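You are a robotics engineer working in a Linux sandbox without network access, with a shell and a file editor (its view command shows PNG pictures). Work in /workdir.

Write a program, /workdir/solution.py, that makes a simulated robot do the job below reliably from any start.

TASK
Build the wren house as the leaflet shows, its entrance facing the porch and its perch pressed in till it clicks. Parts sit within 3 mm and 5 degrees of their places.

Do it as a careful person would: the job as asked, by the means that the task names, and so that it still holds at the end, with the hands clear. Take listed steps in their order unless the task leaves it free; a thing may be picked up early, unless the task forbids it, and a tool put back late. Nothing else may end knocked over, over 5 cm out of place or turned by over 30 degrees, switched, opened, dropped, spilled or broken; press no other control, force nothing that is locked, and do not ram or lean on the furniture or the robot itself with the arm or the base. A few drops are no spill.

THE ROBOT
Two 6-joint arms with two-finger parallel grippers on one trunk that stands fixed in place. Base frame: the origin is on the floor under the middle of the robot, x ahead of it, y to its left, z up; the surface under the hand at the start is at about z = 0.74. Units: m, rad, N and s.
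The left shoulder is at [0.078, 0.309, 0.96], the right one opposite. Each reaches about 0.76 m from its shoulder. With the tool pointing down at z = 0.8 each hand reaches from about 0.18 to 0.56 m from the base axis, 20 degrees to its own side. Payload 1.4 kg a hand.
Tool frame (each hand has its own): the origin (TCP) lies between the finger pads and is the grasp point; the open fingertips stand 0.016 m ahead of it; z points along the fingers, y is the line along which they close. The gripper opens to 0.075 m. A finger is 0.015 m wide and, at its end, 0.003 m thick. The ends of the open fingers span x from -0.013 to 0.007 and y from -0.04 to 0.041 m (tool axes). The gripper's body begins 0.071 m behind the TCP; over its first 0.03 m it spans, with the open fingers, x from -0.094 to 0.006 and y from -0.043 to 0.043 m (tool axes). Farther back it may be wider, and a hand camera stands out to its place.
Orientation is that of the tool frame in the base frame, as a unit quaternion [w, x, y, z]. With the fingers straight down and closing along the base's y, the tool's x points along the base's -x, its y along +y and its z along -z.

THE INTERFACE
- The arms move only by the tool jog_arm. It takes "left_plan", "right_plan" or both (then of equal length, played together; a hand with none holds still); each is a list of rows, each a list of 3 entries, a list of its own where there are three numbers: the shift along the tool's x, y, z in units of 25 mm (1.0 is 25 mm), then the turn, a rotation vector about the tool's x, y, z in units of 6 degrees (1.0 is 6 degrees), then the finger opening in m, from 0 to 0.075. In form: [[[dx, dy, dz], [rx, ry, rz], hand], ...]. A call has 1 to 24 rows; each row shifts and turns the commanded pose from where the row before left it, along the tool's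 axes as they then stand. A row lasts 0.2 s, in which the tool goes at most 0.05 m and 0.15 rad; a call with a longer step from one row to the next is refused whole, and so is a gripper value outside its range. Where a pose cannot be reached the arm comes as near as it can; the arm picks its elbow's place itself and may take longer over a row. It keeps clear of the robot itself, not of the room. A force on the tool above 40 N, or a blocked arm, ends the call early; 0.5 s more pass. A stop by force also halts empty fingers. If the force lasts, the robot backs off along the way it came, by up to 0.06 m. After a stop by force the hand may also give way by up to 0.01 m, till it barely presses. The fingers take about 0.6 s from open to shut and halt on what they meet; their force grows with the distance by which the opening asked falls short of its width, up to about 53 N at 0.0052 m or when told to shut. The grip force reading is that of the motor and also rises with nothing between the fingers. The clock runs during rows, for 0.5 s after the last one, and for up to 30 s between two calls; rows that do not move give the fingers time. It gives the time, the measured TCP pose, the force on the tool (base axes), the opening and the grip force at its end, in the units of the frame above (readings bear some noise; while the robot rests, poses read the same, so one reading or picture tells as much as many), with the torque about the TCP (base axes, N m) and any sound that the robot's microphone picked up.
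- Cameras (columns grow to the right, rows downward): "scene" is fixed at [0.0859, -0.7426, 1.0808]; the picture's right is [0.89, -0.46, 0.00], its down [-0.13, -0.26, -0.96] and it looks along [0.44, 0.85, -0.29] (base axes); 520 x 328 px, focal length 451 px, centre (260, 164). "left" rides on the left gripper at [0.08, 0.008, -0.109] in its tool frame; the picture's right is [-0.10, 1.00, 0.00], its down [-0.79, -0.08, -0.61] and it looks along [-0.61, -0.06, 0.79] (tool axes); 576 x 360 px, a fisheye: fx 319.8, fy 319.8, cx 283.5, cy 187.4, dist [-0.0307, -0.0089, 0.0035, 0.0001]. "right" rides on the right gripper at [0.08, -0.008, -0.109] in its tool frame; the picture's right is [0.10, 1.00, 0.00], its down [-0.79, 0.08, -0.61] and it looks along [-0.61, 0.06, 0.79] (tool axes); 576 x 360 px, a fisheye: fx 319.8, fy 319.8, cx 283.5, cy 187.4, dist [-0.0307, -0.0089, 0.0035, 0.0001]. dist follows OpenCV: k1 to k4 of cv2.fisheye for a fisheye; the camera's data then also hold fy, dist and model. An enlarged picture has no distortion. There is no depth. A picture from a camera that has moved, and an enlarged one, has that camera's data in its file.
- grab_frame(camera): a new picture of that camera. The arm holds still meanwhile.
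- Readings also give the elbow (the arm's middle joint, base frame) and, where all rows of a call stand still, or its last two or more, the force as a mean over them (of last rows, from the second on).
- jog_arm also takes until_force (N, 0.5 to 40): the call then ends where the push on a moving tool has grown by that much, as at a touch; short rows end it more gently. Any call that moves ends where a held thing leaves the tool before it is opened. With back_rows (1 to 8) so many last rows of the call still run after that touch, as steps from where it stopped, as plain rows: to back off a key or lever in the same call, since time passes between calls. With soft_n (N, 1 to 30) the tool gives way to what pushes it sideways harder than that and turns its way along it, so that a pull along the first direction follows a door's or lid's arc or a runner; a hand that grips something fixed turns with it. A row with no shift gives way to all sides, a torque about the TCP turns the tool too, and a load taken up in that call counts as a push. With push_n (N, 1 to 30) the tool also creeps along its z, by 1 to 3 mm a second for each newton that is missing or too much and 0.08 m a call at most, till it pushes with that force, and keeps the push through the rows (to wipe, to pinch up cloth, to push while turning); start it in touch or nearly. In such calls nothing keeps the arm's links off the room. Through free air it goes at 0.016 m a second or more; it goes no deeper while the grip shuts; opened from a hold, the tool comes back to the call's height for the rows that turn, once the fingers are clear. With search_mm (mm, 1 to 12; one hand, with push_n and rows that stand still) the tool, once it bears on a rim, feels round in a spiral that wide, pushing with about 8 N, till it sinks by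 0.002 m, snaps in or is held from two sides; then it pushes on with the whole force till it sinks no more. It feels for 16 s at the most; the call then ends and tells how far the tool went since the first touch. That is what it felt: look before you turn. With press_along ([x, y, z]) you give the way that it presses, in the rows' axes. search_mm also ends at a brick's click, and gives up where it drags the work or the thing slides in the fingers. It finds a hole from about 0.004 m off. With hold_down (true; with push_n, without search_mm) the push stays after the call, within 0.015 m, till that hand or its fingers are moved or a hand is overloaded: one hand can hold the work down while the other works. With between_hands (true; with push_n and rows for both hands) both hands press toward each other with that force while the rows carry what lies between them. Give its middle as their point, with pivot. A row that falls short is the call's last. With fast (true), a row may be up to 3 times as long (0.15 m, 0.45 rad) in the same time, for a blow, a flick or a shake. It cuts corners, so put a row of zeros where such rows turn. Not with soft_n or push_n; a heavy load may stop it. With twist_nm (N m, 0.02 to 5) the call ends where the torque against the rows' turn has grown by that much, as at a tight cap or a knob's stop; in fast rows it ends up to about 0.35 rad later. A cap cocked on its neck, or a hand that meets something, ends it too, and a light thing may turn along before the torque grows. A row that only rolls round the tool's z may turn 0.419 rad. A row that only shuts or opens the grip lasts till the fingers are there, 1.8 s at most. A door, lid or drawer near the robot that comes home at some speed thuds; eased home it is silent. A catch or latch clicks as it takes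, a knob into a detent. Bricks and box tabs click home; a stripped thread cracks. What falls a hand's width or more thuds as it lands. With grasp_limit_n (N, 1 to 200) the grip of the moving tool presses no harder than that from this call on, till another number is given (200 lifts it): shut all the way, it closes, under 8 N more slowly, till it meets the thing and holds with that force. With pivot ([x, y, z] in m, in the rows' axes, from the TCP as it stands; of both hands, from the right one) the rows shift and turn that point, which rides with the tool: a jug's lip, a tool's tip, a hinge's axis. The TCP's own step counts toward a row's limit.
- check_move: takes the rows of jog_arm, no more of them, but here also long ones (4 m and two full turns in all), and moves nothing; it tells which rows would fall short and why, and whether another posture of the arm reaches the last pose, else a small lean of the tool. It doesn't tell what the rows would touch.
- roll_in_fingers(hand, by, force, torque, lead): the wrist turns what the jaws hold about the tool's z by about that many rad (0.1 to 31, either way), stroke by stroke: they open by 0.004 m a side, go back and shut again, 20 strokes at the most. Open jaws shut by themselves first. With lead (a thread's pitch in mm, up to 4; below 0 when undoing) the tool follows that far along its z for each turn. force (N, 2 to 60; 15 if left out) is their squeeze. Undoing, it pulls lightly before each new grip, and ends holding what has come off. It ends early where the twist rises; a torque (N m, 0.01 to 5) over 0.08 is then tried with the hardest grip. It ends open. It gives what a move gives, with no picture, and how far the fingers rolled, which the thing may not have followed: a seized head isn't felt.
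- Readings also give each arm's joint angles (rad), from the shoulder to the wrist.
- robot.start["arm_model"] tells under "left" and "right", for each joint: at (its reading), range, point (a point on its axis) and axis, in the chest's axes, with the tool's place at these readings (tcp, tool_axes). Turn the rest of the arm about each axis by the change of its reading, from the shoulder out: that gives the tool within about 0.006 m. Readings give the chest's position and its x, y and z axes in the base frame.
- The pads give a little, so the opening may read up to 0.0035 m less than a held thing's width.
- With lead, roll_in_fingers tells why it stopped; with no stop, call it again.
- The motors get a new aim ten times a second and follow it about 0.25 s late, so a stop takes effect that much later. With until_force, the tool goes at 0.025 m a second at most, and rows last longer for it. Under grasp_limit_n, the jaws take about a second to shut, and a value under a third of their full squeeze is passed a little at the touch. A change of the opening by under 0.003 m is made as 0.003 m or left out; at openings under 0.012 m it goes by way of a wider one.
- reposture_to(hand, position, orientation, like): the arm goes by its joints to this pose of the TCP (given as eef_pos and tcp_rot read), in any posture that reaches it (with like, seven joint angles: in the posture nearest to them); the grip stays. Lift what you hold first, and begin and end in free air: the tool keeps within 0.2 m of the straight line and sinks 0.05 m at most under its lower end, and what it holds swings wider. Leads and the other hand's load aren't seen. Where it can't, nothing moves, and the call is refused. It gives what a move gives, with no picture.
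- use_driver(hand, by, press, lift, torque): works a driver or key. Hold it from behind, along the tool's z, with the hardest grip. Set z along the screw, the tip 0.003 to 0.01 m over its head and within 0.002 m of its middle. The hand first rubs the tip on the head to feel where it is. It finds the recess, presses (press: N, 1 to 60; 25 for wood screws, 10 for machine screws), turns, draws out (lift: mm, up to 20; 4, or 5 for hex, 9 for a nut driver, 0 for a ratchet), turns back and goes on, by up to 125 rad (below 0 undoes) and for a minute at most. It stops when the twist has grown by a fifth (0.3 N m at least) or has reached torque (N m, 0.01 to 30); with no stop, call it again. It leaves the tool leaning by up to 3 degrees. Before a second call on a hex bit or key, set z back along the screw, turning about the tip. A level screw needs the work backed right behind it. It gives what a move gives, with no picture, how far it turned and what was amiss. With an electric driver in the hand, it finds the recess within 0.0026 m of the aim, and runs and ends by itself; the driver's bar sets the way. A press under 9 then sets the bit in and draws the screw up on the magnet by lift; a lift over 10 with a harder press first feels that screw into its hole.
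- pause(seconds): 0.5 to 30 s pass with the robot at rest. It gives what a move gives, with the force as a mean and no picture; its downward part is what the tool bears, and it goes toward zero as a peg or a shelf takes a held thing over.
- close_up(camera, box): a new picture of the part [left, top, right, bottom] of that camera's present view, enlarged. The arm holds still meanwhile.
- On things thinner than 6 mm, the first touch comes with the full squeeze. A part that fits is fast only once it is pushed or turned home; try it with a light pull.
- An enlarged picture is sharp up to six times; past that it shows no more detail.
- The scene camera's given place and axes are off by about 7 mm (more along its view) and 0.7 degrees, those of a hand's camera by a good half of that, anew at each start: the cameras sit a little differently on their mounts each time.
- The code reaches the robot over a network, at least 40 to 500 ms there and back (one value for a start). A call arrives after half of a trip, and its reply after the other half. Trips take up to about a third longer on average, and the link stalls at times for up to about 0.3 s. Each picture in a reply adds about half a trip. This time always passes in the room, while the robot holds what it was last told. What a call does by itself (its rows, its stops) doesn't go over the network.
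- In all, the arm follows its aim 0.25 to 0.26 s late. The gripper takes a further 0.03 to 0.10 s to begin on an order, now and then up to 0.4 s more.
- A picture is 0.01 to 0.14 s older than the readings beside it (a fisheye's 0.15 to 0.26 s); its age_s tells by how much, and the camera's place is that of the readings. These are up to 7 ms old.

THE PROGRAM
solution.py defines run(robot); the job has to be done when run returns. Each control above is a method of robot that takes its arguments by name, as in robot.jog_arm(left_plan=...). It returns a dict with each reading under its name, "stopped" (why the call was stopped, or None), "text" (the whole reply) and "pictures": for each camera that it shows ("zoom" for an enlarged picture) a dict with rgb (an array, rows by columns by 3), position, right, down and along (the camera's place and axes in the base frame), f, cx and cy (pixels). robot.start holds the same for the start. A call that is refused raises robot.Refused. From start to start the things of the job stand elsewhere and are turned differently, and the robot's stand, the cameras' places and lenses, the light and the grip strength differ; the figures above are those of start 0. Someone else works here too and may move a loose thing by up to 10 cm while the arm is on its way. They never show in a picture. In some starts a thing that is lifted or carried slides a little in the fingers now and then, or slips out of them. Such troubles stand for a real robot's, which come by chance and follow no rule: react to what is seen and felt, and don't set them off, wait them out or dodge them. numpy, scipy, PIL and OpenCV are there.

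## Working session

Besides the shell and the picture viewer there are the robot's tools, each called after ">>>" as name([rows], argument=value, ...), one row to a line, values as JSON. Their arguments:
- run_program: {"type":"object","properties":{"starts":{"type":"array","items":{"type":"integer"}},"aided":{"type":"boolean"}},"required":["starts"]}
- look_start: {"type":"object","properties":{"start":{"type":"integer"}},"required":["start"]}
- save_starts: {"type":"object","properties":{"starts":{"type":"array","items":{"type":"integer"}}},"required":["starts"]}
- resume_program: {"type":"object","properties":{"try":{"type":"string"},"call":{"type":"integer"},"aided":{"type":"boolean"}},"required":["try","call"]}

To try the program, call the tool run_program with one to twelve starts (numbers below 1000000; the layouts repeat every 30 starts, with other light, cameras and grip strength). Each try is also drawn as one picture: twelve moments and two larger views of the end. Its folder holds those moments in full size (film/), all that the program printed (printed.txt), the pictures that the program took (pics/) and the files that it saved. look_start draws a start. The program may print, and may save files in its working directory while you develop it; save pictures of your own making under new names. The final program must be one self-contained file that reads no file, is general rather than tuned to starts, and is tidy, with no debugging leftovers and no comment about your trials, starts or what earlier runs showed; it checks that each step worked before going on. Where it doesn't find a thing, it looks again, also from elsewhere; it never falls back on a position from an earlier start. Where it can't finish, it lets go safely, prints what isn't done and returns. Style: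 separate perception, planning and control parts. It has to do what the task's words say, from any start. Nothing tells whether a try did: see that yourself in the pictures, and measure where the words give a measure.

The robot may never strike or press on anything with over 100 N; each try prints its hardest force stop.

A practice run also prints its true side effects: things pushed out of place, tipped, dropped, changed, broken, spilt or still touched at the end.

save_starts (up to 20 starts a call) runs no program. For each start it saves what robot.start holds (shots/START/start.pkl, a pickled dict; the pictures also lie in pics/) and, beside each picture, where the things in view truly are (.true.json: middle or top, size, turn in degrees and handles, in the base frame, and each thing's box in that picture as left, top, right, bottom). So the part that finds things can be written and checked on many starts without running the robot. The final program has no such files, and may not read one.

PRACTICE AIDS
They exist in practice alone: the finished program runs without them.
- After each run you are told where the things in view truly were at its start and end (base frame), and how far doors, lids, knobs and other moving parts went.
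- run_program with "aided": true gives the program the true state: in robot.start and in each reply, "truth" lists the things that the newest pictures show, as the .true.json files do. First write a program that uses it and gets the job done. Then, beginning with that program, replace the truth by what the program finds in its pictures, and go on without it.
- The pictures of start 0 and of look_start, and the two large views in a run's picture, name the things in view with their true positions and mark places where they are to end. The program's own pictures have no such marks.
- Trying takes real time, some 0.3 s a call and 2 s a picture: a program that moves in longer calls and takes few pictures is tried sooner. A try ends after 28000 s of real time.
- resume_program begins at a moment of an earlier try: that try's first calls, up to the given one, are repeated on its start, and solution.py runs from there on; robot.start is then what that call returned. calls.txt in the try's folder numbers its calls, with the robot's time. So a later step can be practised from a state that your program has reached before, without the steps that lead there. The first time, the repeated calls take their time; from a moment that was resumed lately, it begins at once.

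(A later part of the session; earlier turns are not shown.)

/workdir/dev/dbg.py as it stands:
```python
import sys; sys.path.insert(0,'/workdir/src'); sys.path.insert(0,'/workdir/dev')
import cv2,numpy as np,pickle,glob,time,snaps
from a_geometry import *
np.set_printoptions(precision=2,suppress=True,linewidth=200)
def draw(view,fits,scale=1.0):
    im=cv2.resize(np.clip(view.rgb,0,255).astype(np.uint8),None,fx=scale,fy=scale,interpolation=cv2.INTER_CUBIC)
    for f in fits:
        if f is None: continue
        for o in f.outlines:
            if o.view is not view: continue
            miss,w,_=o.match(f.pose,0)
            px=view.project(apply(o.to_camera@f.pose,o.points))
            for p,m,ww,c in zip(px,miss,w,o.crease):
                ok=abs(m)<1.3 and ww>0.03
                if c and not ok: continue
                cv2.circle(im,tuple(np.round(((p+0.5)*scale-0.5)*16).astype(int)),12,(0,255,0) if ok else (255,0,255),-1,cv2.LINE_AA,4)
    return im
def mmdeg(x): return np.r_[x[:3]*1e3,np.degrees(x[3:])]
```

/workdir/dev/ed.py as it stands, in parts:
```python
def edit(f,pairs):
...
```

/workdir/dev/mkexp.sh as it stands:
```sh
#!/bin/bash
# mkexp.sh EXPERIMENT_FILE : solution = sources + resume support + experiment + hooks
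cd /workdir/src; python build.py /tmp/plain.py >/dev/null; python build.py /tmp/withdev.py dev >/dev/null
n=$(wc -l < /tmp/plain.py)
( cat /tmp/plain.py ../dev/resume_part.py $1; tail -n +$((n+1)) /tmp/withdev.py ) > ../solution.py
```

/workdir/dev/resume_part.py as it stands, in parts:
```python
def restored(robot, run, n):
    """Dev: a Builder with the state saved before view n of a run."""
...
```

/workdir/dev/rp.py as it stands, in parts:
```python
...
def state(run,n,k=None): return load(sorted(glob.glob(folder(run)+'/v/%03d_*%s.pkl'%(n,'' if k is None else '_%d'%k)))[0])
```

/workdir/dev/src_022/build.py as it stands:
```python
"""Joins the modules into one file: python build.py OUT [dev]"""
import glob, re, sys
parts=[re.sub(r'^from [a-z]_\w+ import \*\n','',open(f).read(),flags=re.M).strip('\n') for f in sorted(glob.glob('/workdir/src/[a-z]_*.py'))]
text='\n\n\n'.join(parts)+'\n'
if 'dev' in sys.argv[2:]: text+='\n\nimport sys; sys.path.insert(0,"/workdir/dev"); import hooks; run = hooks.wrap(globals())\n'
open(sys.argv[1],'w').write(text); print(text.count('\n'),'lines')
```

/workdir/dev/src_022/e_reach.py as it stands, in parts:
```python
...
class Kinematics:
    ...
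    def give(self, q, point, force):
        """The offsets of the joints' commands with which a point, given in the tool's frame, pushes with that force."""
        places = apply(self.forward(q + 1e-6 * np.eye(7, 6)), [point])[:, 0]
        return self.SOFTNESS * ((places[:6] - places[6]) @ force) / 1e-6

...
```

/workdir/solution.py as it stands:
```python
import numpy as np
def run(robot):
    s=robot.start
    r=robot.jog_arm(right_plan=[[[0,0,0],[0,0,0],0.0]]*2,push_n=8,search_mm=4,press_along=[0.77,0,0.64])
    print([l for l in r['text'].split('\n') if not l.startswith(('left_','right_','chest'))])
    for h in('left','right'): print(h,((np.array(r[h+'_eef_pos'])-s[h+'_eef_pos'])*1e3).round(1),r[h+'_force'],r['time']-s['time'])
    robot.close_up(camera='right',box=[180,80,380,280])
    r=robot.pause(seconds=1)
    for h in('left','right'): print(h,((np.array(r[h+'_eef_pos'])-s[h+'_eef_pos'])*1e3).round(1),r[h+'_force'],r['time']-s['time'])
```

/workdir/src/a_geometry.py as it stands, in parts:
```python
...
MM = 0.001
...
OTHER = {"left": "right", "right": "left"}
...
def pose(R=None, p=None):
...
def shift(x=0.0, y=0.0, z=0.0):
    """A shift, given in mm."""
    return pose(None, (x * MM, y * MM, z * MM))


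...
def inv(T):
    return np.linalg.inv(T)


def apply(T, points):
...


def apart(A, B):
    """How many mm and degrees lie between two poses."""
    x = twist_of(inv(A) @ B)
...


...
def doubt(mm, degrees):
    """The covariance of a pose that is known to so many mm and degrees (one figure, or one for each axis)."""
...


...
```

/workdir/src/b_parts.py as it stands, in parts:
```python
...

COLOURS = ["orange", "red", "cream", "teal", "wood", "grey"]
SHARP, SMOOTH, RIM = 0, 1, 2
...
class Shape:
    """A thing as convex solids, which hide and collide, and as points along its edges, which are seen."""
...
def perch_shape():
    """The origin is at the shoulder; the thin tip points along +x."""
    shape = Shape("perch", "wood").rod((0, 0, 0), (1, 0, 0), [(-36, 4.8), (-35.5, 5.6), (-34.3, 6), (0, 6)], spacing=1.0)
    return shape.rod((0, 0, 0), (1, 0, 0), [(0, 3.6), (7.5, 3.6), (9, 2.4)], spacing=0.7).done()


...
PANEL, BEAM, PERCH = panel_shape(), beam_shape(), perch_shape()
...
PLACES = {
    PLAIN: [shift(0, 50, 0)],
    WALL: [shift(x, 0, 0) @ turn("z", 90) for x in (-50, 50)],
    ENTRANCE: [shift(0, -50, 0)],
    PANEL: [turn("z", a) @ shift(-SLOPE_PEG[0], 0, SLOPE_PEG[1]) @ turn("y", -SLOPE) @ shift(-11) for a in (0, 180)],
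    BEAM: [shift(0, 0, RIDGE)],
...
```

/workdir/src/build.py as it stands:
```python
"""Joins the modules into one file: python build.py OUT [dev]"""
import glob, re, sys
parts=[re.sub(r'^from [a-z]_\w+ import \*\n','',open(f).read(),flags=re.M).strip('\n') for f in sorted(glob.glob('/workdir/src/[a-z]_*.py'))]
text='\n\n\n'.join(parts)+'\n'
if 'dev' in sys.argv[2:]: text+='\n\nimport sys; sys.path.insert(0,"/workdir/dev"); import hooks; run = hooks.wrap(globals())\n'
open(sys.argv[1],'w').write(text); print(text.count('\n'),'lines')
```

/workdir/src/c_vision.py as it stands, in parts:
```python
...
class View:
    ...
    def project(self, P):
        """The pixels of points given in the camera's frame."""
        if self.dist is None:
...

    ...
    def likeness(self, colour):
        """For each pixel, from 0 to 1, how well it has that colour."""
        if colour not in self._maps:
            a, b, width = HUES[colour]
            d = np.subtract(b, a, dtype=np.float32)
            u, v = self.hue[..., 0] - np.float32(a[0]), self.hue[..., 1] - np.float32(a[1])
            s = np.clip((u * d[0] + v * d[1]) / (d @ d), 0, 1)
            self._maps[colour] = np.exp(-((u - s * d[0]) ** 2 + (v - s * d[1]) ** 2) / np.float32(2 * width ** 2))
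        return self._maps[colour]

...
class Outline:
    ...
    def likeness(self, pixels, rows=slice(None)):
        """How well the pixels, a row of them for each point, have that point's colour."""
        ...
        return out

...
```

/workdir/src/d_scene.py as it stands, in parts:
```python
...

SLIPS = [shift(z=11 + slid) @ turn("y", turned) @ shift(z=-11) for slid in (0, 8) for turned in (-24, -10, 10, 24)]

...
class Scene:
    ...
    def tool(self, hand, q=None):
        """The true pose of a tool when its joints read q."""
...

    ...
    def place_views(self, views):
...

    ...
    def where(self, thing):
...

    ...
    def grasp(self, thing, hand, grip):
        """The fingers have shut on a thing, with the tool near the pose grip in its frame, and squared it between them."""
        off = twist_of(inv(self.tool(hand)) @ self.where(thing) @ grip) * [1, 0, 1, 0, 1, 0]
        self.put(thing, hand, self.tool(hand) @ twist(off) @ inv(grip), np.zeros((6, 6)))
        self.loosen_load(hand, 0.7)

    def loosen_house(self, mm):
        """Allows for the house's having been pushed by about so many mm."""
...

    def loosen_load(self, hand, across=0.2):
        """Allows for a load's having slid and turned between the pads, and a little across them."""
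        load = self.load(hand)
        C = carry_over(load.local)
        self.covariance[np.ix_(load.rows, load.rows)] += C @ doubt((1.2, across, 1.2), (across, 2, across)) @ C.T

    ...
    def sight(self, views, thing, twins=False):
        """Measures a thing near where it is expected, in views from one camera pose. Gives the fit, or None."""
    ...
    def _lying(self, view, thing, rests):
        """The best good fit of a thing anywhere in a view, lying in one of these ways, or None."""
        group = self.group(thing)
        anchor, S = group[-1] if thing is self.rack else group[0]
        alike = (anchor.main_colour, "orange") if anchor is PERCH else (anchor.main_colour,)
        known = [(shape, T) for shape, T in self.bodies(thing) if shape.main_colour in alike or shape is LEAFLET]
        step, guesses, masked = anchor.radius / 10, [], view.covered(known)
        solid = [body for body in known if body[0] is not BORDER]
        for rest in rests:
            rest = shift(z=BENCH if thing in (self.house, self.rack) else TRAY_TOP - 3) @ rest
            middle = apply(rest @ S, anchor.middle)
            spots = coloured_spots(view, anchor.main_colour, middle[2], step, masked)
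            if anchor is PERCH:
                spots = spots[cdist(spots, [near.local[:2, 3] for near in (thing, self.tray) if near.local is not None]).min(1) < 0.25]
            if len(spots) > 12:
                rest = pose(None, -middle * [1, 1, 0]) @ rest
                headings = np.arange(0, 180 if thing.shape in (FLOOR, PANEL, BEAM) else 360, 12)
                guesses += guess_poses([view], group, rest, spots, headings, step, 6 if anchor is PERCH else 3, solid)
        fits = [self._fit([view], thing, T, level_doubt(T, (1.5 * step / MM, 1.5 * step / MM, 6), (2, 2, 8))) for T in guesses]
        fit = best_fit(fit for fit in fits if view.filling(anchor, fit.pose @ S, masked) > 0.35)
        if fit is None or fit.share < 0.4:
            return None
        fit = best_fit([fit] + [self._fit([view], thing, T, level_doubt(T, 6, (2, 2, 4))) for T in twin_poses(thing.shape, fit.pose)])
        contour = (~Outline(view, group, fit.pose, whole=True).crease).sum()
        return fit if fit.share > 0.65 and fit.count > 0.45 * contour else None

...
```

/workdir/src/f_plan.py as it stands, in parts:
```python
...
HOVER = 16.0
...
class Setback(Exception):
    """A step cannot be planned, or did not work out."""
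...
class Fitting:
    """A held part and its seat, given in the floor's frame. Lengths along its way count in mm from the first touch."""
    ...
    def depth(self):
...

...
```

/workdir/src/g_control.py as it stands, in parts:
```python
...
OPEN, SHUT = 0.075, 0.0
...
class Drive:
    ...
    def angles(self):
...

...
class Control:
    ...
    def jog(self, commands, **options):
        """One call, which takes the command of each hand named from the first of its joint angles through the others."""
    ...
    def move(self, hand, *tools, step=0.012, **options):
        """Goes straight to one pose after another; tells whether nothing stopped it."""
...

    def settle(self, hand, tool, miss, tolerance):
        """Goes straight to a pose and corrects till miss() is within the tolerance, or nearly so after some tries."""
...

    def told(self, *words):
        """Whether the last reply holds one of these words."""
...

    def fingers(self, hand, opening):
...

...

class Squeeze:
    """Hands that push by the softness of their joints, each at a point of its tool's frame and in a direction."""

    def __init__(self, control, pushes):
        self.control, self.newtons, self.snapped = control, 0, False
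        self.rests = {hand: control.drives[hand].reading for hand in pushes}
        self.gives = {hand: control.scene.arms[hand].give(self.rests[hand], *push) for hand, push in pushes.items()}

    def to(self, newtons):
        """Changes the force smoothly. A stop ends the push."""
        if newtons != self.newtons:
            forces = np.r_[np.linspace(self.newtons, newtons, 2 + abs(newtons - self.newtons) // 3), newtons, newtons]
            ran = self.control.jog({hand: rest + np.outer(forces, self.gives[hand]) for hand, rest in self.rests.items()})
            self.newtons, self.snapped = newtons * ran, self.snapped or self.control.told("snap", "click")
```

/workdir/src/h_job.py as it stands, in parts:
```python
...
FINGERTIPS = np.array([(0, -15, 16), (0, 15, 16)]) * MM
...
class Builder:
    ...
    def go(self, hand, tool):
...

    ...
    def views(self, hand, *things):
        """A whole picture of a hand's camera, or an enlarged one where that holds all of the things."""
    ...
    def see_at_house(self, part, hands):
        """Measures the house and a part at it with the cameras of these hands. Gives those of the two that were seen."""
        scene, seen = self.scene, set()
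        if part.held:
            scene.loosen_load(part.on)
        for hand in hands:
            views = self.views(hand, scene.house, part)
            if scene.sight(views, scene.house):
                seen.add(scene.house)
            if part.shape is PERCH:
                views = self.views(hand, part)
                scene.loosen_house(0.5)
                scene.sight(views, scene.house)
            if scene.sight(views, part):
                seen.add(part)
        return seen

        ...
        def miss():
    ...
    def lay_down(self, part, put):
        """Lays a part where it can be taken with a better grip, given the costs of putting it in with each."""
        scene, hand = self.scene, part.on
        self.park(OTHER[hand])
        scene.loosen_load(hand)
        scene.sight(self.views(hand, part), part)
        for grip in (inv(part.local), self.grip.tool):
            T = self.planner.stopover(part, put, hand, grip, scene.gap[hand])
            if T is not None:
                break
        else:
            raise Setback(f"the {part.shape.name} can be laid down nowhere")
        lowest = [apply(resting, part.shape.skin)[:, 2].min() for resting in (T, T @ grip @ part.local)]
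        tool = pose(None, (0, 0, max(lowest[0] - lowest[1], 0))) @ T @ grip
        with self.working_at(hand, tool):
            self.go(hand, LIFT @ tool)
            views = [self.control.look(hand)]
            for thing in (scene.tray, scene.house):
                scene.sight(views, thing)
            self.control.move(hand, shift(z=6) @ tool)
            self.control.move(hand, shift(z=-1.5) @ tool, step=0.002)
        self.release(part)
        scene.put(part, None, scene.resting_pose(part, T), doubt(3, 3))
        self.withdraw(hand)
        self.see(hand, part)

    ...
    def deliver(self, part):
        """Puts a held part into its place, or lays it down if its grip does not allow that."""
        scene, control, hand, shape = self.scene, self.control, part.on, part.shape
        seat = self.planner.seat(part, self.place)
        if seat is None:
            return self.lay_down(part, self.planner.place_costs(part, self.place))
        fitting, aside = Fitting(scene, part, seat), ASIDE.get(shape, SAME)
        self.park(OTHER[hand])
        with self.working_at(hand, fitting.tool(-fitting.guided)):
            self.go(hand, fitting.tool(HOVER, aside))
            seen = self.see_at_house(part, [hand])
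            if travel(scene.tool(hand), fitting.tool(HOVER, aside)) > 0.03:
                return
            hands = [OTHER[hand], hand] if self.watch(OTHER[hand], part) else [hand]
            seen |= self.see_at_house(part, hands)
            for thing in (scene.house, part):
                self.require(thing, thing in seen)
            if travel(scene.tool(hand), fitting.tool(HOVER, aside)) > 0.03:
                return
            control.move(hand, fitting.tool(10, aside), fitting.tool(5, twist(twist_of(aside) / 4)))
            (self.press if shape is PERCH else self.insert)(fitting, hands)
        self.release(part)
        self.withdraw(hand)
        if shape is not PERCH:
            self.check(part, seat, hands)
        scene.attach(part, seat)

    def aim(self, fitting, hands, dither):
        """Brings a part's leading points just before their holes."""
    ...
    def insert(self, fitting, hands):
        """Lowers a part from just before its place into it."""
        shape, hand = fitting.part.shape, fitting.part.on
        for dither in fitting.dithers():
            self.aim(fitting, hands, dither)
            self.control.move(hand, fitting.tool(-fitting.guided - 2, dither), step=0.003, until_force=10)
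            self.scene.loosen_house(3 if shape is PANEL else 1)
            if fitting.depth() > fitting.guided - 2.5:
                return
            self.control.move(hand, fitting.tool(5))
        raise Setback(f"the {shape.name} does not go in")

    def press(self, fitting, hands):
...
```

View /tmp/m.png

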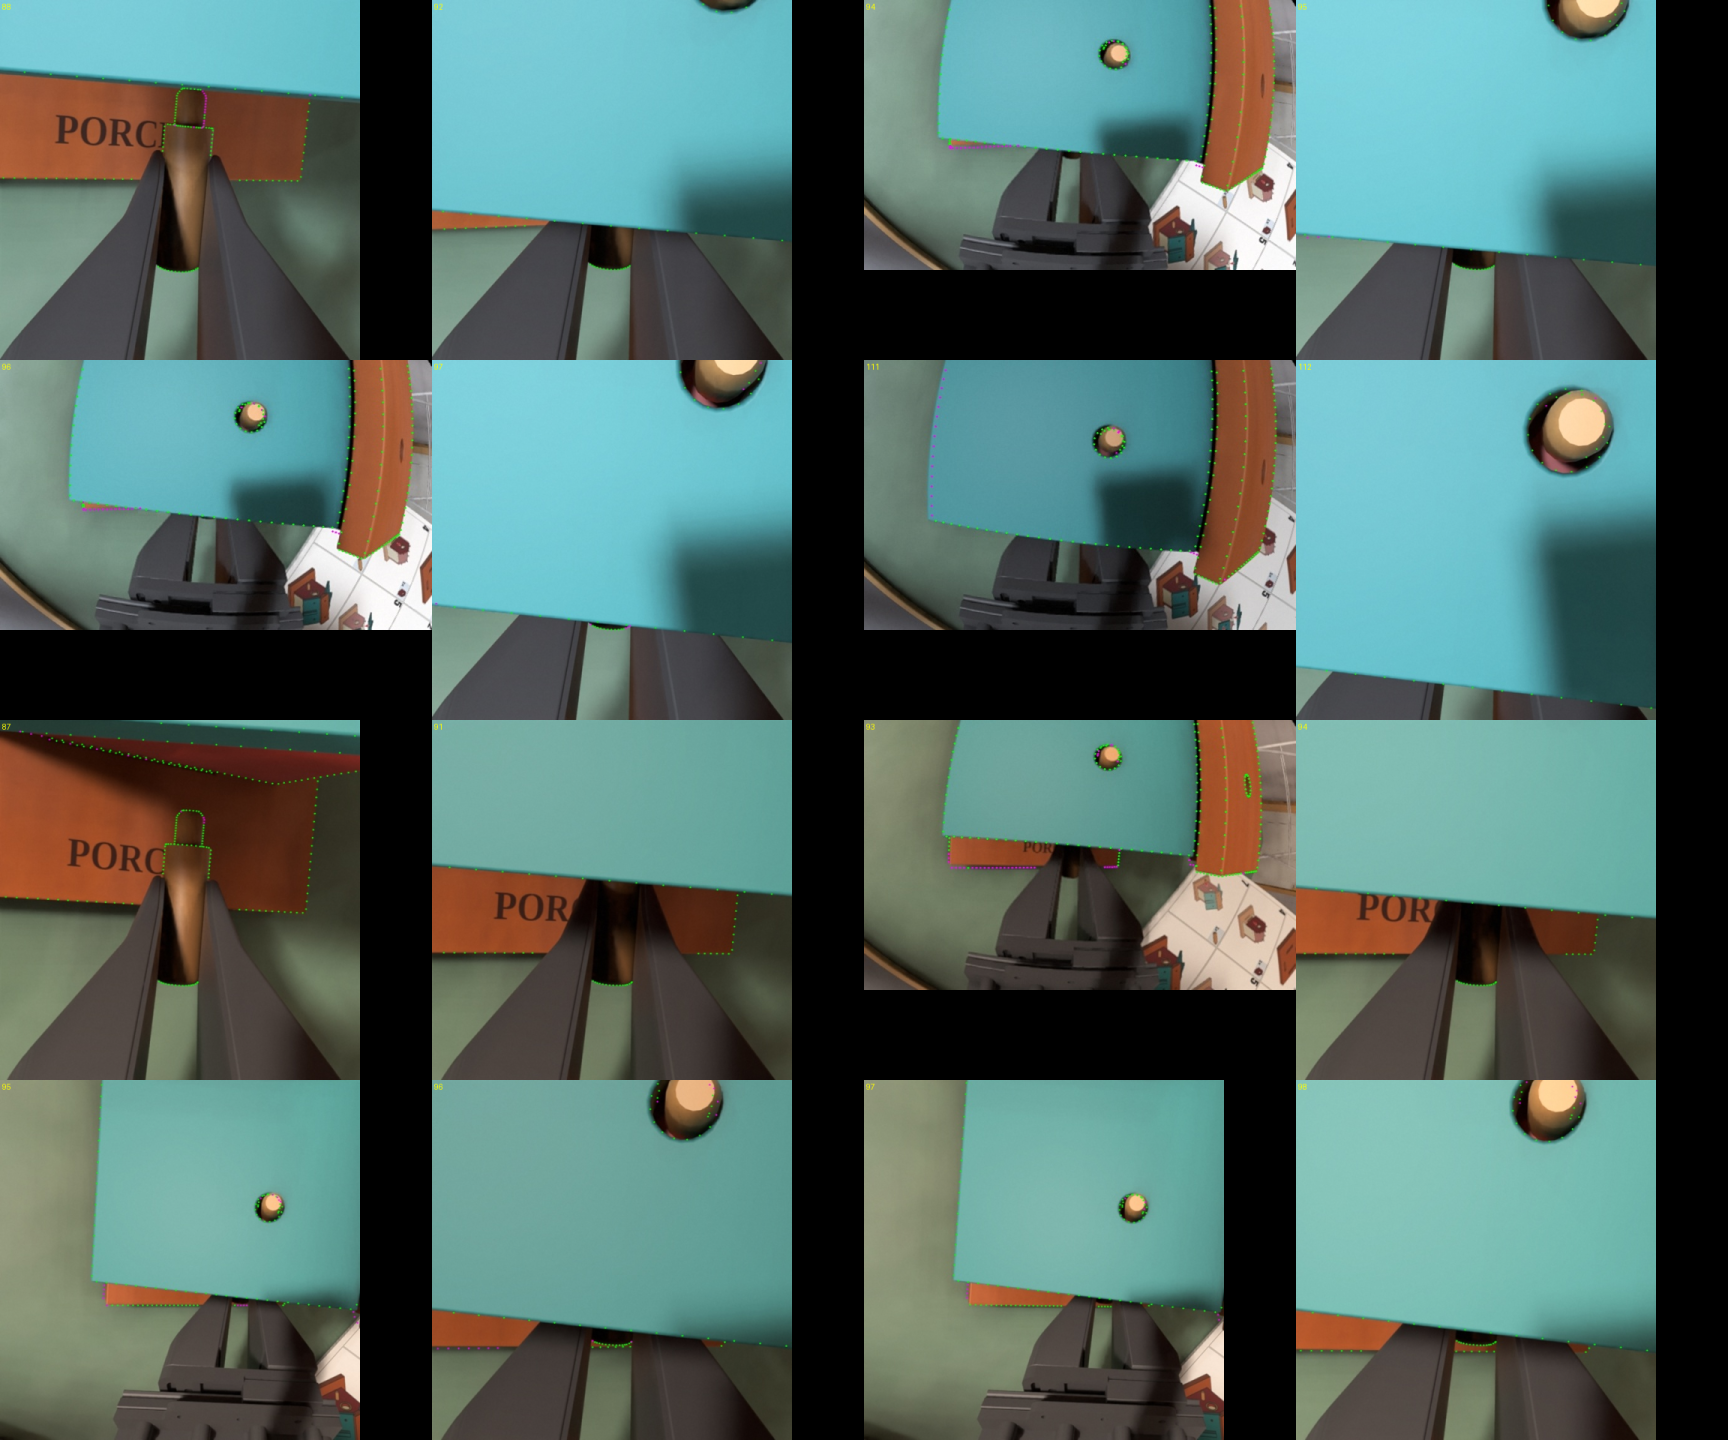

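```bash
cd /workdir/dev; cat > exp_stir.py <<'E'


def run(robot):
    import os
    tag = os.path.basename(os.getcwd()).split('start')[1]
    b = restored(robot, '024_start' + tag, {'128': 91, '134': 89, '135': 88, '152': 83}[tag])
    scene, control = b.scene, b.control
    perch = scene.parts[-1]; hand = perch.on; backer = OTHER[hand]
    seat = b.planner.seat(perch, PLACES[PERCH][0]); fitting = Fitting(scene, perch, seat)
    b.see_at_house(perch, [backer, hand])
    backing = b.planner.backing(hand, fitting.tool(-fitting.guided))
    control.fingers(backer, SHUT)
    b.go(backer, scene.where(scene.house) @ shift(y=25) @ backing)
    def look():
        scene.sight(b.views(hand, scene.house, perch), scene.house)
        scene.loosen_house(0.5)
        scene.sight(b.views(hand, perch), scene.house)
    res = {}
    for k in range(5):
      for F, R in VARIANTS:
        a = 2 * np.pi * k / 5
        dither = shift(1.8 * np.cos(a), 0, 1.8 * np.sin(a))
        scene.sight([control.look(backer)], scene.house)
        control.move(backer, scene.where(scene.house) @ shift(y=3) @ backing)
        control.move(backer, scene.where(scene.house) @ backing, step=0.002)
        scene.loosen_house(1); look()
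        control.settle(hand, fitting.tool(2, dither), lambda: fitting.miss(dither), 0.0007)
        control.move(hand, fitting.tool(-1, dither), step=0.002)
        H = scene.where(scene.house); along = H[:3, 1]
        sq = Squeeze(control, {hand: (perch.local[:3, 3], along), backer: (FINGERTIPS.mean(0), -along)})
        if R:
            sq.to(F)
            t = np.linspace(0, 1, 47); r = R * MM * np.minimum(t / 0.75, (1 - t) / 0.25); ph = 2 * np.pi * 5 * t
            T = scene.tool(hand)
            q = scene.angles(hand, np.array([pose(None, H[:3, 0] * x + H[:3, 2] * z) @ T for x, z in zip(r * np.cos(ph), r * np.sin(ph))]))
            for part in (q[:24], q[23:]): control.jog({hand: sq.rests[hand] + F * sq.gives[hand] + part - q[0]})
        sq.to(7); scene.loosen_house(2); look()
        d = fitting.depth(); res.setdefault((F, R), []).append(round(float(d), 1))
        sq.to(0); scene.loosen_house(2); look()
        control.move(hand, fitting.tool(6), step=0.003); scene.loosen_house(2); look()
        if fitting.depth() > -2: control.move(hand, fitting.tool(8), step=0.003); scene.loosen_house(2); look()
        if sq.snapped: break
      if sq.snapped: break
    print(res, sq.snapped)
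VARIANTS = [(0, 0), (1.5, 4), (3, 6)]
E
sed -i 's|2 + abs(newtons - self.newtons) // 3|2 + int(abs(newtons - self.newtons) / 3)|' ../src/g_control.py; ./mkexp.sh /workdir/dev/exp_stir.py; tail -5 ../solution.py
```

```text
    print(res, sq.snapped)
VARIANTS = [(0, 0), (1.5, 4), (3, 6)]


import sys; sys.path.insert(0,"/workdir/dev"); import hooks; run = hooks.wrap(globals())
```

>>> resume_program(try="024_start128", call=278)

```text
start 128: the program ran to its end; ended at 667 s after 298 calls; force stops 0; side effects: wren perch is still touched; picture: runs/027_start128/film.png
truly, at the start (base frame, m): wren house floor middle [0.439, 0.061, 0.749], turned -158.0 degrees; plain gable middle [0.552, 0.29, 0.828], turned -90.0 degrees; entrance gable middle [0.482, 0.29, 0.828], turned -90.0 degrees; wren house wall middle [0.407, 0.29, 0.803], turned -90.0 degrees; roof panel middle [0.48, -0.215, 0.759], turned 17.0 degrees; wren house wall middle [0.337, 0.29, 0.803], turned -90.0 degrees; roof panel middle [0.485, -0.365, 0.759], turned -96.0 degrees; ridge beam middle [0.341, -0.254, 0.758], turned -6.0 degrees; perch middle [0.376, -0.351, 0.755], turned 5.0 degrees; roof parts board middle [0.436, -0.299, 0.751], turned -96.0 degrees; slotted wall board middle [0.442, 0.29, 0.752], turned -90.0 degrees; green leaf cabochon middle [0.425, -0.356, 0.552], turned -6.0 degrees
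truly, at the end (base frame, m): wren house floor middle [0.349, -0.039, 0.749], turned 10.0 degrees; plain gable middle [0.337, 0.024, 0.821], turned -170.0 degrees; entrance gable middle [0.355, -0.074, 0.821], turned 10.0 degrees; roof panel middle [0.397, -0.016, 0.868], turned 10.0 degrees; wren house wall middle [0.297, -0.034, 0.796], turned -80.0 degrees; roof panel middle [0.296, -0.035, 0.868], turned -170.0 degrees; ridge beam middle [0.346, -0.026, 0.892], turned 10.0 degrees; perch middle [0.362, -0.109, 0.795], turned -173.0 degrees; roof parts board middle [0.436, -0.299, 0.751], turned -96.0 degrees; slotted wall board middle [0.442, 0.29, 0.752], turned -90.0 degrees; gem board middle [0.497, -0.29, 0.539], turned -90.0 degrees; green leaf cabochon middle [0.425, -0.356, 0.552], turned -6.0 degrees; wren house leaflet middle [0.762, 0.067, 0.873], turned -104.0 degrees
{(0, 0): [7.7, 7.5, 0.1, 0.4, 0.5], (1.5, 4): [5.9, 7.0, 0.9, 0.3, 7.5], (3, 6): [7.4, 7.5, 0.4, 0.2, 7.4]} False
```

```bash
cd /workdir; grep -v "floor ok" runs/027_start128/log.txt | awk '/depth/{n++} n>=14 && n<18' | cut -c1-130; grep depth runs/027_start128/log.txt | awk 'NR%2==1' | cut -c7-60; ls runs/027_start128/v/*.jpg | wc -l; grep -n "v0[4-6][0-9]" runs/027_start128/log.txt | head -24 | cut -c1-100
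```

```text
   => depth -4.1 of 9 offsets [-13.1   1.5  -0. ]
       l p[339.8  41.9 801.5] lag[ 0.7 -0.7  1.5  0.  -0.3 -0.1] F[ 0.9 -0.5 -1.3] gap 0.0   
       l p[340.   41.4 801.5] lag[ 0.6  0.2 -0.8  0.1  0.  -0.3] F[-0.2  0.4 -0.1] gap 0.0   
       r p[ 369.7 -118.3  808.9] lag[-0.   1.2 -0.9  0.1  0.  -0.3] F[ 0.2  0.1 -0.7] gap 10.7   
       r p[ 368.  -118.4  807.7] lag[-0.2 -0.7 -0.1 -0.1 -0.   0.1] F[ 0.2  0.  -0.4] gap 10.7   
       r p[ 367.8 -115.3  808.1] lag[-0.1 -0.2 -0.3  0.   0.1  0.1] F[ 0.4 -2.1 -0.5] gap 10.7   
       l p[340.2  40.2 801.2] lag[-0.  -0.2  1.2 -0.1  0.2 -0.1] F[-0.2 -0.1 -1.5] gap 0.0   
       r p[ 367.9 -114.6  808.3] lag[ 0.7  0.2  0.3 -0.1  0.   0.1] F[-0.2 -1.7 -1.1] gap 10.7   
       r p[ 366.5 -114.7  809.2] lag[ 1.6 -0.9 -0.5 -0.6 -0.2 -0.1] F[ 1.2 -1.1 -0.6] gap 10.7   
       r p[ 369.1 -113.7  809.2] lag[ 1.5  1.8  0.3 -0.4 -0.1 -0.1] F[-1.  -0.8 -0.9] gap 10.7   
       l p[341.1  38.9 802.4] lag[-0.6 -1.5  0.8  0.3 -0.   0.5] F[-1.2  7.1 -0.3] gap 0.0   
       r p[ 368.1 -113.   809.6] lag[ 1.1 -0.8  0.1  0.4  0.2 -0.3] F[ 2.2 -6.1 -1.8] gap 10.7   
   => depth 0.9 of 9 offsets [-8.1  0.7  2.5]
       l p[339.1  39.7 800.6] lag[ 1.8  2.1 -0.4 -0.4  0.3 -0.4] F[ 0.1 -0.4 -0.4] gap 0.0   
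       r p[ 369.5 -114.   808.7] lag[-2.2  2.3 -0.5 -0.3 -0.3  0. ] F[ 1.  -0.1 -1. ] gap 10.7   
       r p[ 369.4 -122.   807.1] lag[-0.3 -0.4 -0.7 -0.   0.3 -0. ] F[-0.4  0.8  0.5] gap 10.7   
   => depth -6.5 of 9 offsets [-15.5   1.4   0.3]
       l p[341.2  42.3 802.5] lag[-0.1 -1.9  1.7 -0.1  0.3  0.3] F[ 0.1 -0.7 -0.9] gap 0.0   
       l p[340.4  41.7 801.7] lag[ 0.8 -0.1 -0.4  0.2 -0.1  0.2] F[1.  0.5 1.4] gap 0.0   
       r p[ 368.2 -118.2  809.1] lag[ 0.   0.8 -1.2 -0.2  0.2 -0. ] F[ 1.4 -0.6 -1.4] gap 10.7   
       r p[ 367.9 -117.2  807.9] lag[ 0.1  0.3  0.3  0.1 -0.  -0.2] F[-0.3 -0.8  0.6] gap 10.7   
       r p[ 367.4 -115.2  808. ] lag[-0.5  0.3 -0.4  0.2  0.1  0.3] F[ 1.5 -1.3 -0.8] gap 10.7   
       l p[342.1  40.4 801.5] lag[-1.5 -0.6  1.6  0.  -0.   0.2] F[-1.3  2.8  1.6] gap 0.0   
       r p[ 366.3 -114.   808.3] lag[ 1.4 -0.8  0.6 -0.3  0.  -0. ] F[ 1.4 -4.8  0.1] gap 10.7   
       r p[ 365.5 -114.   808.7] lag[ 1.9 -1.5  0.2 -0.4 -0.5 -0.4] F[ 0.6 -4.8  1.6] gap 10.7   
       r p[ 367.3 -113.3  809.1] lag[ 2.   0.4  0.5 -0.4 -0.2 -0.2] F[ 2.  -4.4  1. ] gap 10.7   
       l p[342.1  40.3 801.2] lag[-0.2 -0.2  0.1  0.1 -0.   0. ] F[-2.4  8.3 -0.9] gap 0.0   
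       r p[ 367.  -112.4  809.5] lag[ 1.  -0.1  0.3  0.2  0.2 -0.1] F[ 3.  -9.9  0.8] gap 10.7   
   => depth 0.4 of 9 offsets [-8.6  1.5  1.9]
       l p[340.6  40.8 800.7] lag[ 1.4  0.8 -0.5 -0.1  0.  -0.4] F[-0.3  0.1 -0. ] gap 0.0   
       r p[ 367.  -112.3  808.5] lag[-0.6  1.4 -0.1 -0.3 -0.1 -0.1] F[-0.5 -0.5 -0.1] gap 10.7   
       r p[ 369.4 -118.2  806.6] lag[-0.1  0.2  0.4 -0.1  0.   0.1] F[-1.5  0.2  0.6] gap 10.7   
depth 7.7 of 9 offsets [-1.3 -0.1  3.4]
depth 5.9 of 9 offsets [-3.1  0.7  3.6]
depth 7.4 of 9 offsets [-1.6  0.6  3.9]
depth 7.5 of 9 offsets [-1.5  1.   3.7]
depth 7.0 of 9 offsets [-2.  -0.5  5.8]
depth 7.5 of 9 offsets [-1.5  0.5  6.3]
depth 0.1 of 9 offsets [-8.9  2.1  1.9]
depth 0.9 of 9 offsets [-8.1  0.7  2.5]
depth 0.4 of 9 offsets [-8.6  1.5  1.9]
depth 0.4 of 9 offsets [-8.6  3.4  0.1]
depth 0.3 of 9 offsets [-8.7  2.7  0.2]
depth 0.2 of 9 offsets [-8.8  3.1 -0.8]
depth 0.5 of 9 offsets [-8.5  1.  -1.4]
depth 7.5 of 9 offsets [-1.5  0.4  2.9]
depth 7.4 of 9 offsets [-1.6  0.2  3.9]
139
100:         v040r sight floor ok 1.00/125 [ 0.2 -0.  -0.1  0.   0.   0.1] s1
102:         v041l sight floor ok 0.70/352 [-0.4 -0.2 -0.1  0.  -0.   0. ] s1
105:         v042r sight floor ok 0.83/213 [-0.1  0.  -0.1  0.  -0.  -0.1] s1
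106:         v043r sight floor ok 1.00/124 [ 0.3 -0.  -0.   0.   0.   0.1] s1
120:         v044r sight floor ok 0.67/142 [-0.7  1.2 -0.3 -0.1 -0.   0. ] s1
121:         v045r sight floor ok 0.74/78 [ 0.  -0.1 -0.  -0.  -0.  -0.2] s0
125:         v046r sight floor ok 0.74/145 [ 0.8 -3.5  0.3  0.1  0.1  0.2] s7
126:         v047r sight floor ok 0.82/77 [-0.1  0.1 -0.   0.   0.1 -0. ] s2
128:         v048r sight floor ok 0.87/227 [-0.   0.6  0.2  0.  -0.  -0.4] s1
129:         v049r sight floor ok 0.97/115 [ 0.4  0.  -0.  -0.  -0.   0.1] s1
131:         v050l sight floor ok 0.71/350 [-0.7  0.2  0.   0.  -0.   0.1] s1
134:         v051r sight floor ok 0.89/231 [-0.3  0.1  0.1  0.   0.  -0.1] s1
135:         v052r sight floor ok 0.95/113 [ 0.4 -0.  -0.  -0.  -0.   0.1] s2
147:         v053r sight floor ok 0.59/123 [-0.8  1.5 -0.   0.   0.  -0.5] s1
148:         v054r sight floor ok 0.70/73 [-0.5 -0.3 -0.1 -0.1  0.   0.1] s11
152:         v055r sight floor ok 0.74/137 [-0.2 -2.5  0.7  0.2 -0.3 -0.2] s27
153:         v056r sight floor ok 0.78/63 [ 0.2 -0.1  0.   0.   0.   0.3] s2
155:         v057r sight floor ok 0.85/220 [ 0.8 -0.1 -0.3 -0.1  0.  -0.6] s3
156:         v058r sight floor ok 0.98/127 [-0.  -0.  -0.1 -0.  -0.   0.1] s2
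158:         v059l sight floor ok 0.71/340 [ 0.2  0.4 -0.1  0.   0.   0.1] s2
161:         v060r sight floor ok 0.85/221 [-0.1 -0.  -0.  -0.   0.  -0.1] s1
162:         v061r sight floor ok 0.99/128 [-0.  -0.  -0.1 -0.   0.   0.1] s1
169:         v062r sight floor ok 0.82/184 [-1.2  3.1 -0.  -0.   0.   0.4] s3
170:         v063r sight floor ok 0.94/92 [-0.1  0.1  0.1  0.   0.  -0. ] s1
```

```bash
cd /workdir/dev; python - <<'E'
from rp import *
import cv2
ims=[]
for run,n in (('024_start152',82),('024_start152',86),('024_start152',89),('024_start152',94),('024_start135',87),('024_start134',88)):
    sc,views,th,D=state(run,n,11); v=views[0]; sc.place_views(views); p=sc.parts[-1]
    P=apply(inv(v.camera)@sc.where(p),np.array([(x,0,0) for x in (6,3,-2,-8,-16,-24,-30)])*MM); px=v.project(P)
    print(run,n,v.size)
    for q in px.round().astype(int):
        a=v.rgb[q[1]-2:q[1]+3,q[0]-2:q[0]+3].mean((0,1)); print('  ',a.round(),v.hue[q[1]-2:q[1]+3,q[0]-2:q[0]+3].mean((0,1)).round(2),v.likeness('wood')[q[1],q[0]].round(2),end='')
    q=px[0].round().astype(int)+[50,0]; print('\n   bg',v.rgb[q[1],q[0]],v.hue[q[1],q[0]].round(2))
    ims.append(cv2.resize(np.vstack([np.clip(v.rgb*1.8,0,255),np.repeat(v.likeness('wood')[...,None]*255,3,2)]).astype(np.uint8),(300,600),interpolation=cv2.INTER_AREA))
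cv2.imwrite('/tmp/m.png',np.hstack(ims)[...,::-1])
E
```

```text
024_start152 82 [576 576]
   [233. 176. 109.] [ 0.31 -0.48] 0.98   [255. 210. 139.] [ 0.23 -0.42] 0.9   [254. 212. 142.] [ 0.21 -0.4 ] 0.91   [254. 210. 143.] [ 0.23 -0.39] 0.99   [231. 184. 128.] [ 0.26 -0.36] 0.9   [46. 24. 11.] [ 0.57 -0.61] 0.06   [42. 21.  9.] [ 0.6  -0.63] 0.06
   bg [78. 39. 21.] [ 0.65 -0.51]
024_start152 86 [576 576]
   [71. 40. 19.] [ 0.57 -0.6 ] 0.04   [74. 41. 19.] [ 0.58 -0.66] 0.09   [127.  87.  54.] [ 0.39 -0.47] 0.45   [227. 176. 116.] [ 0.29 -0.41] 0.92   [211. 169. 120.] [ 0.26 -0.34] 0.8   [39. 20.  9.] [ 0.59 -0.6 ] 0.01   [35. 18.  7.] [ 0.57 -0.62] 0.06
   bg [131.  44.  37.] [ 1.03 -0.17]
024_start152 89 [576 576]
   [70. 37. 18.] [ 0.6 -0.6] 0.02   [68. 35. 16.] [ 0.62 -0.67] 0.01   [84. 50. 26.] [ 0.51 -0.58] 0.16   [83. 49. 24.] [ 0.53 -0.61] 0.18   [191. 152. 108.] [ 0.26 -0.34] 0.82   [40. 21.  9.] [ 0.58 -0.61] 0.05   [40. 20.  8.] [ 0.58 -0.65] 0.06
   bg [119.  41.  34.] [ 1.01 -0.18]
024_start152 94 [576 576]
   [65. 35. 16.] [ 0.6  -0.64] 0.05   [61. 31. 14.] [ 0.63 -0.67] 0.03   [77. 45. 22.] [ 0.52 -0.62] 0.33   [119.  82.  51.] [ 0.39 -0.46] 0.36   [195. 155. 109.] [ 0.26 -0.36] 0.87   [36. 17.  7.] [ 0.63 -0.6 ] 0.0   [31. 16.  7.] [ 0.55 -0.56] 0.03
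   bg [105.  32.  27.] [ 1.08 -0.18]
024_start135 87 [576 576]
   [71. 39. 17.] [ 0.46 -0.63] 0.65   [72. 40. 18.] [ 0.44 -0.62] 0.67   [86. 48. 23.] [ 0.44 -0.6 ] 0.65   [138.  90.  57.] [ 0.32 -0.38] 0.49   [192. 137.  95.] [ 0.23 -0.31] 0.76   [147. 102.  71.] [ 0.26 -0.3 ] 0.52   [31. 16.  7.] [ 0.43 -0.53] 0.46
   bg [67. 29. 14.] [ 0.64 -0.53]
024_start134 88 [576 576]
   [71. 45. 26.] [ 0.44 -0.56] 0.55   [82. 54. 31.] [ 0.42 -0.56] 0.71   [88. 59. 37.] [ 0.4 -0.5] 0.5   [121.  90.  66.] [ 0.31 -0.37] 0.53   [175. 139. 109.] [ 0.25 -0.31] 0.7   [127.  97.  75.] [ 0.28 -0.32] 0.54   [22. 13.  8.] [ 0.4  -0.41] 0.11
   bg [102.  54.  36.] [ 0.61 -0.45]
```

View /tmp/m.png

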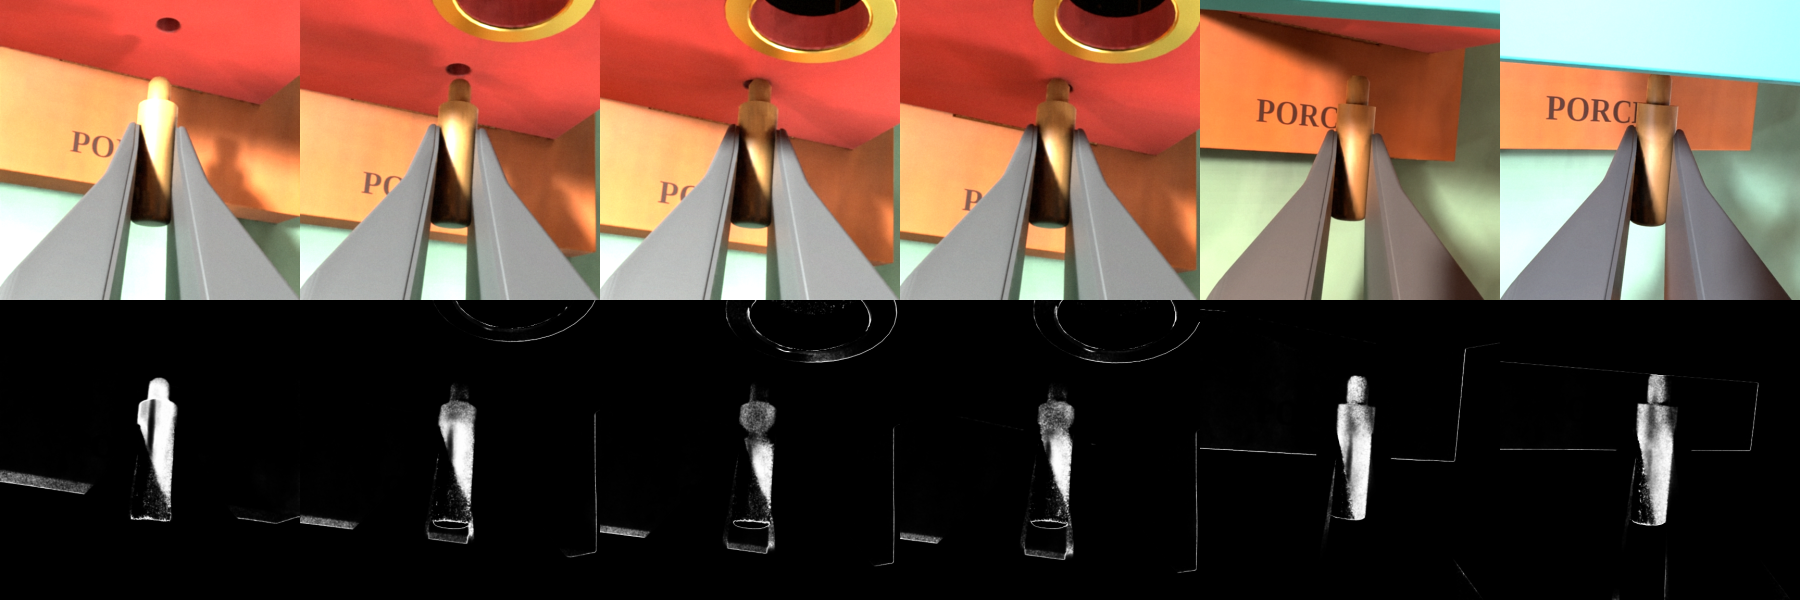

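```bash
cd /workdir/dev; python - <<'E'
from ed import edit
edit('b_parts.py',[('"wood", "grey"]','"wood", "dowel", "grey"]'),('Shape("perch", "wood")','Shape("perch", "dowel")')])
edit('c_vision.py',[('''        """For each pixel, from 0 to 1, how well it has that colour."""
        if colour not in self._maps:
''','''        """For each pixel, from 0 to 1, how well it has that colour. The dowel is of wood, and orange in the shade."""
        if colour == "dowel" and colour not in self._maps:
            shade = np.clip(1.8 - self.rgb.max(2) / 80, 0, 0.7)
            self._maps[colour] = np.maximum(self.likeness("wood"), shade * self.likeness("orange"))
        if colour not in self._maps:
''')])
edit('d_scene.py',[('alike = (anchor.main_colour, "orange") if anchor is PERCH','alike = ("wood", "orange") if anchor is PERCH'),
('''    def loosen_load(self, hand, across=0.2):
        """Allows for a load's having slid and turned between the pads, and a little across them."""
''','''    def loosen_load(self, hand, mm, across=0.1):
        """Allows for a load's having slid and turned between the pads by about so many mm, and a little across them."""
'''),('doubt((1.2, across, 1.2), (across, 2, across))','doubt((mm, across, mm), (across, 1.7 * mm, across))'),
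('self.loosen_load(hand, 0.7)','self.loosen_load(hand, 1.2, 0.7)')])
edit('g_control.py',[(('class Squeeze:',None),'''class Squeeze:
    """Hands that push by the softness of their joints, each at a point of its tool's frame and in a direction."""

    def __init__(self, control, pushes):
        self.control, self.newtons, self.snapped = control, 0, False
        self.rests = {hand: control.drives[hand].reading for hand in pushes}
        self.gives = {hand: control.scene.arms[hand].give(self.rests[hand], *push) for hand, push in pushes.items()}

    def _commands(self, forces):
        return {hand: rest + np.multiply.outer(forces, self.gives[hand]) for hand, rest in self.rests.items()}

    def _jog(self, commands):
        ran = self.control.jog(commands)
        self.snapped = self.snapped or self.control.told("snap", "click")
        if not ran and not self.snapped:
            raise Setback(f"a push was stopped: {self.control.reply['stopped']}")
        self.newtons *= ran

    def to(self, newtons):
        """Raises the force smoothly."""
        forces = np.r_[np.linspace(self.newtons, newtons, 2 + int((newtons - self.newtons) / 3)), newtons, newtons]
        self.newtons = newtons
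        self._jog(self._commands(forces))

    def stir(self, hand, offsets):
        """Keeps up the force while one hand is led through these offsets from where it is, and back."""
        scene = self.control.scene
        angles = scene.angles(hand, np.array([pose(None, offset) @ scene.tool(hand) for offset in offsets]))
        angles += self._commands(self.newtons)[hand] - angles[0]
        for first in range(0, len(angles) - 1, 24):
            self._jog({hand: angles[first:first + 25]})

    def ease(self):
        """Takes the force away, leaving the hands where they have got to."""
        if self.newtons:
            self._jog({hand: np.linspace(command, self.control.drives[hand].reading, 2 + int(self.newtons / 3))
                       for hand, command in self._commands(self.newtons).items()})
''')])
edit('h_job.py',[("""        if part.held:
            scene.loosen_load(part.on)
""","""        if part.held:
            scene.loosen_load(part.on, 0.5)
"""),("""        scene.loosen_load(hand)
        scene.sight(self.views(hand, part), part)
        for grip in (inv(part.local), self.grip.tool):
""","""        scene.loosen_load(hand, 1.2)
        scene.sight(self.views(hand, part), part)
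        for grip in [inv(part.local), self.grip.tool] + [inv(slip @ part.local) for slip in SLIPS[:4]]:
"""),("""            self.go(hand, fitting.tool(HOVER, aside))
""","""            self.go(hand, fitting.tool(HOVER, aside))
            scene.loosen_load(hand, 1.5, 0.2)
"""),("""            self.control.move(hand, fitting.tool(5))
""","""            self.control.move(hand, fitting.tool(5))
            self.scene.loosen_load(hand, 1.2, 0.2)
""")])
edit('d_scene.py',[("for turned in (-24, -10, 10, 24)]","for turned in (-10, 10, -24, 24)]")])
E
cat > exp_stir.py <<'E'


def run(robot):
    import os
    tag = os.path.basename(os.getcwd()).split('start')[1]
    b = restored(robot, '024_start' + tag, {'128': 91, '134': 89, '135': 88, '152': 83}[tag])
    scene, control = b.scene, b.control
    perch = scene.parts[-1]; hand = perch.on; backer = OTHER[hand]
    seat = b.planner.seat(perch, PLACES[PERCH][0]); fitting = Fitting(scene, perch, seat)
    b.see_at_house(perch, [backer, hand])
    backing = b.planner.backing(hand, fitting.tool(-fitting.guided))
    control.fingers(backer, SHUT)
    b.go(backer, scene.where(scene.house) @ shift(y=25) @ backing)
    res = {}; H0 = scene.where(scene.house)
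    for k in range(4):
      for F, R in VARIANTS:
        a = 2 * np.pi * k / 4 + 0.6
        dither = shift(2.2 * np.cos(a), 0, 2.2 * np.sin(a))
        scene.sight([control.look(backer)], scene.house)
        control.move(backer, scene.where(scene.house) @ shift(y=3) @ backing)
        control.move(backer, scene.where(scene.house) @ backing, step=0.002)
        scene.loosen_house(1); b.aim(fitting, [hand], dither)
        control.move(hand, fitting.tool(-1, dither), step=0.002)
        H = scene.where(scene.house); along = H[:3, 1]
        sq = Squeeze(control, {hand: (perch.local[:3, 3], along), backer: (FINGERTIPS.mean(0), -along)})
        if R:
            sq.to(F)
            t = np.linspace(0, 1, 49); r = R * MM * np.minimum(t / 0.75, (1 - t) / 0.25); ph = 2 * np.pi * 5 * t
            sq.stir(hand, np.c_[r * np.cos(ph), 0 * r, r * np.sin(ph)] @ H[:3, :3].T)
        sq.to(7); sq.ease(); scene.loosen_house(2); scene.loosen_load(hand, 0.7); b.see_at_house(perch, [hand])
        d = fitting.depth(); res.setdefault((F, R), []).append('%.1f/%.0f,%.0f' % (d, *apart(H, scene.where(scene.house))))
        for _ in range(3):
            control.move(hand, fitting.tool(6), step=0.003); scene.loosen_house(2); b.see_at_house(perch, [hand])
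            if fitting.depth() < -2: break
        if sq.snapped: break
      if sq.snapped: break
    print(res, sq.snapped, apart(H0, scene.where(scene.house)))
VARIANTS = [(1.5, 7), (1.5, 10), (3, 10)]
E
./mkexp.sh /workdir/dev/exp_stir.py
```

```text
(no output)
```

>>> resume_program(try="024_start128", call=278)

```text
start 128: the program ran to its end; ended at 655 s after 226 calls; force stops 0; side effects: wren back is still touched; wren perch is still touched; picture: runs/028_start128/film.png
truly, at the start (base frame, m): wren house floor middle [0.439, 0.061, 0.749], turned -158.0 degrees; plain gable middle [0.552, 0.29, 0.828], turned -90.0 degrees; entrance gable middle [0.482, 0.29, 0.828], turned -90.0 degrees; wren house wall middle [0.407, 0.29, 0.803], turned -90.0 degrees; roof panel middle [0.48, -0.215, 0.759], turned 17.0 degrees; wren house wall middle [0.337, 0.29, 0.803], turned -90.0 degrees; roof panel middle [0.485, -0.365, 0.759], turned -96.0 degrees; ridge beam middle [0.341, -0.254, 0.758], turned -6.0 degrees; perch middle [0.376, -0.351, 0.755], turned 5.0 degrees; roof parts board middle [0.436, -0.299, 0.751], turned -96.0 degrees; slotted wall board middle [0.442, 0.29, 0.752], turned -90.0 degrees; green leaf cabochon middle [0.425, -0.356, 0.552], turned -6.0 degrees
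truly, at the end (base frame, m): wren house floor middle [0.346, -0.056, 0.749], turned 4.0 degrees; plain gable middle [0.342, 0.007, 0.821], turned -176.0 degrees; entrance gable middle [0.348, -0.092, 0.821], turned 4.0 degrees; roof panel middle [0.397, -0.039, 0.868], turned 4.0 degrees; wren house wall middle [0.295, -0.045, 0.797], turned -86.0 degrees; roof panel middle [0.294, -0.046, 0.868], turned -176.0 degrees; ridge beam middle [0.345, -0.043, 0.892], turned 3.0 degrees; perch middle [0.35, -0.125, 0.795], turned -175.0 degrees; roof parts board middle [0.436, -0.299, 0.751], turned -96.0 degrees; slotted wall board middle [0.442, 0.29, 0.752], turned -90.0 degrees; gem board middle [0.497, -0.29, 0.539], turned -90.0 degrees; green leaf cabochon middle [0.425, -0.356, 0.552], turned -6.0 degrees; wren house leaflet middle [0.762, 0.067, 0.873], turned -104.0 degrees
{(1.5, 7): ['7.8/4,0', '7.4/1,1', '7.6/1,1', '7.4/1,1'], (1.5, 10): ['1.8/2,1', '7.3/1,1', '7.8/3,1', '8.0/1,0'], (3, 10): ['7.4/1,0', '0.3/3,1', '7.6/2,1', '7.8/2,1']} False (np.float64(24.543403592192625), np.float64(10.91874206802674))
```

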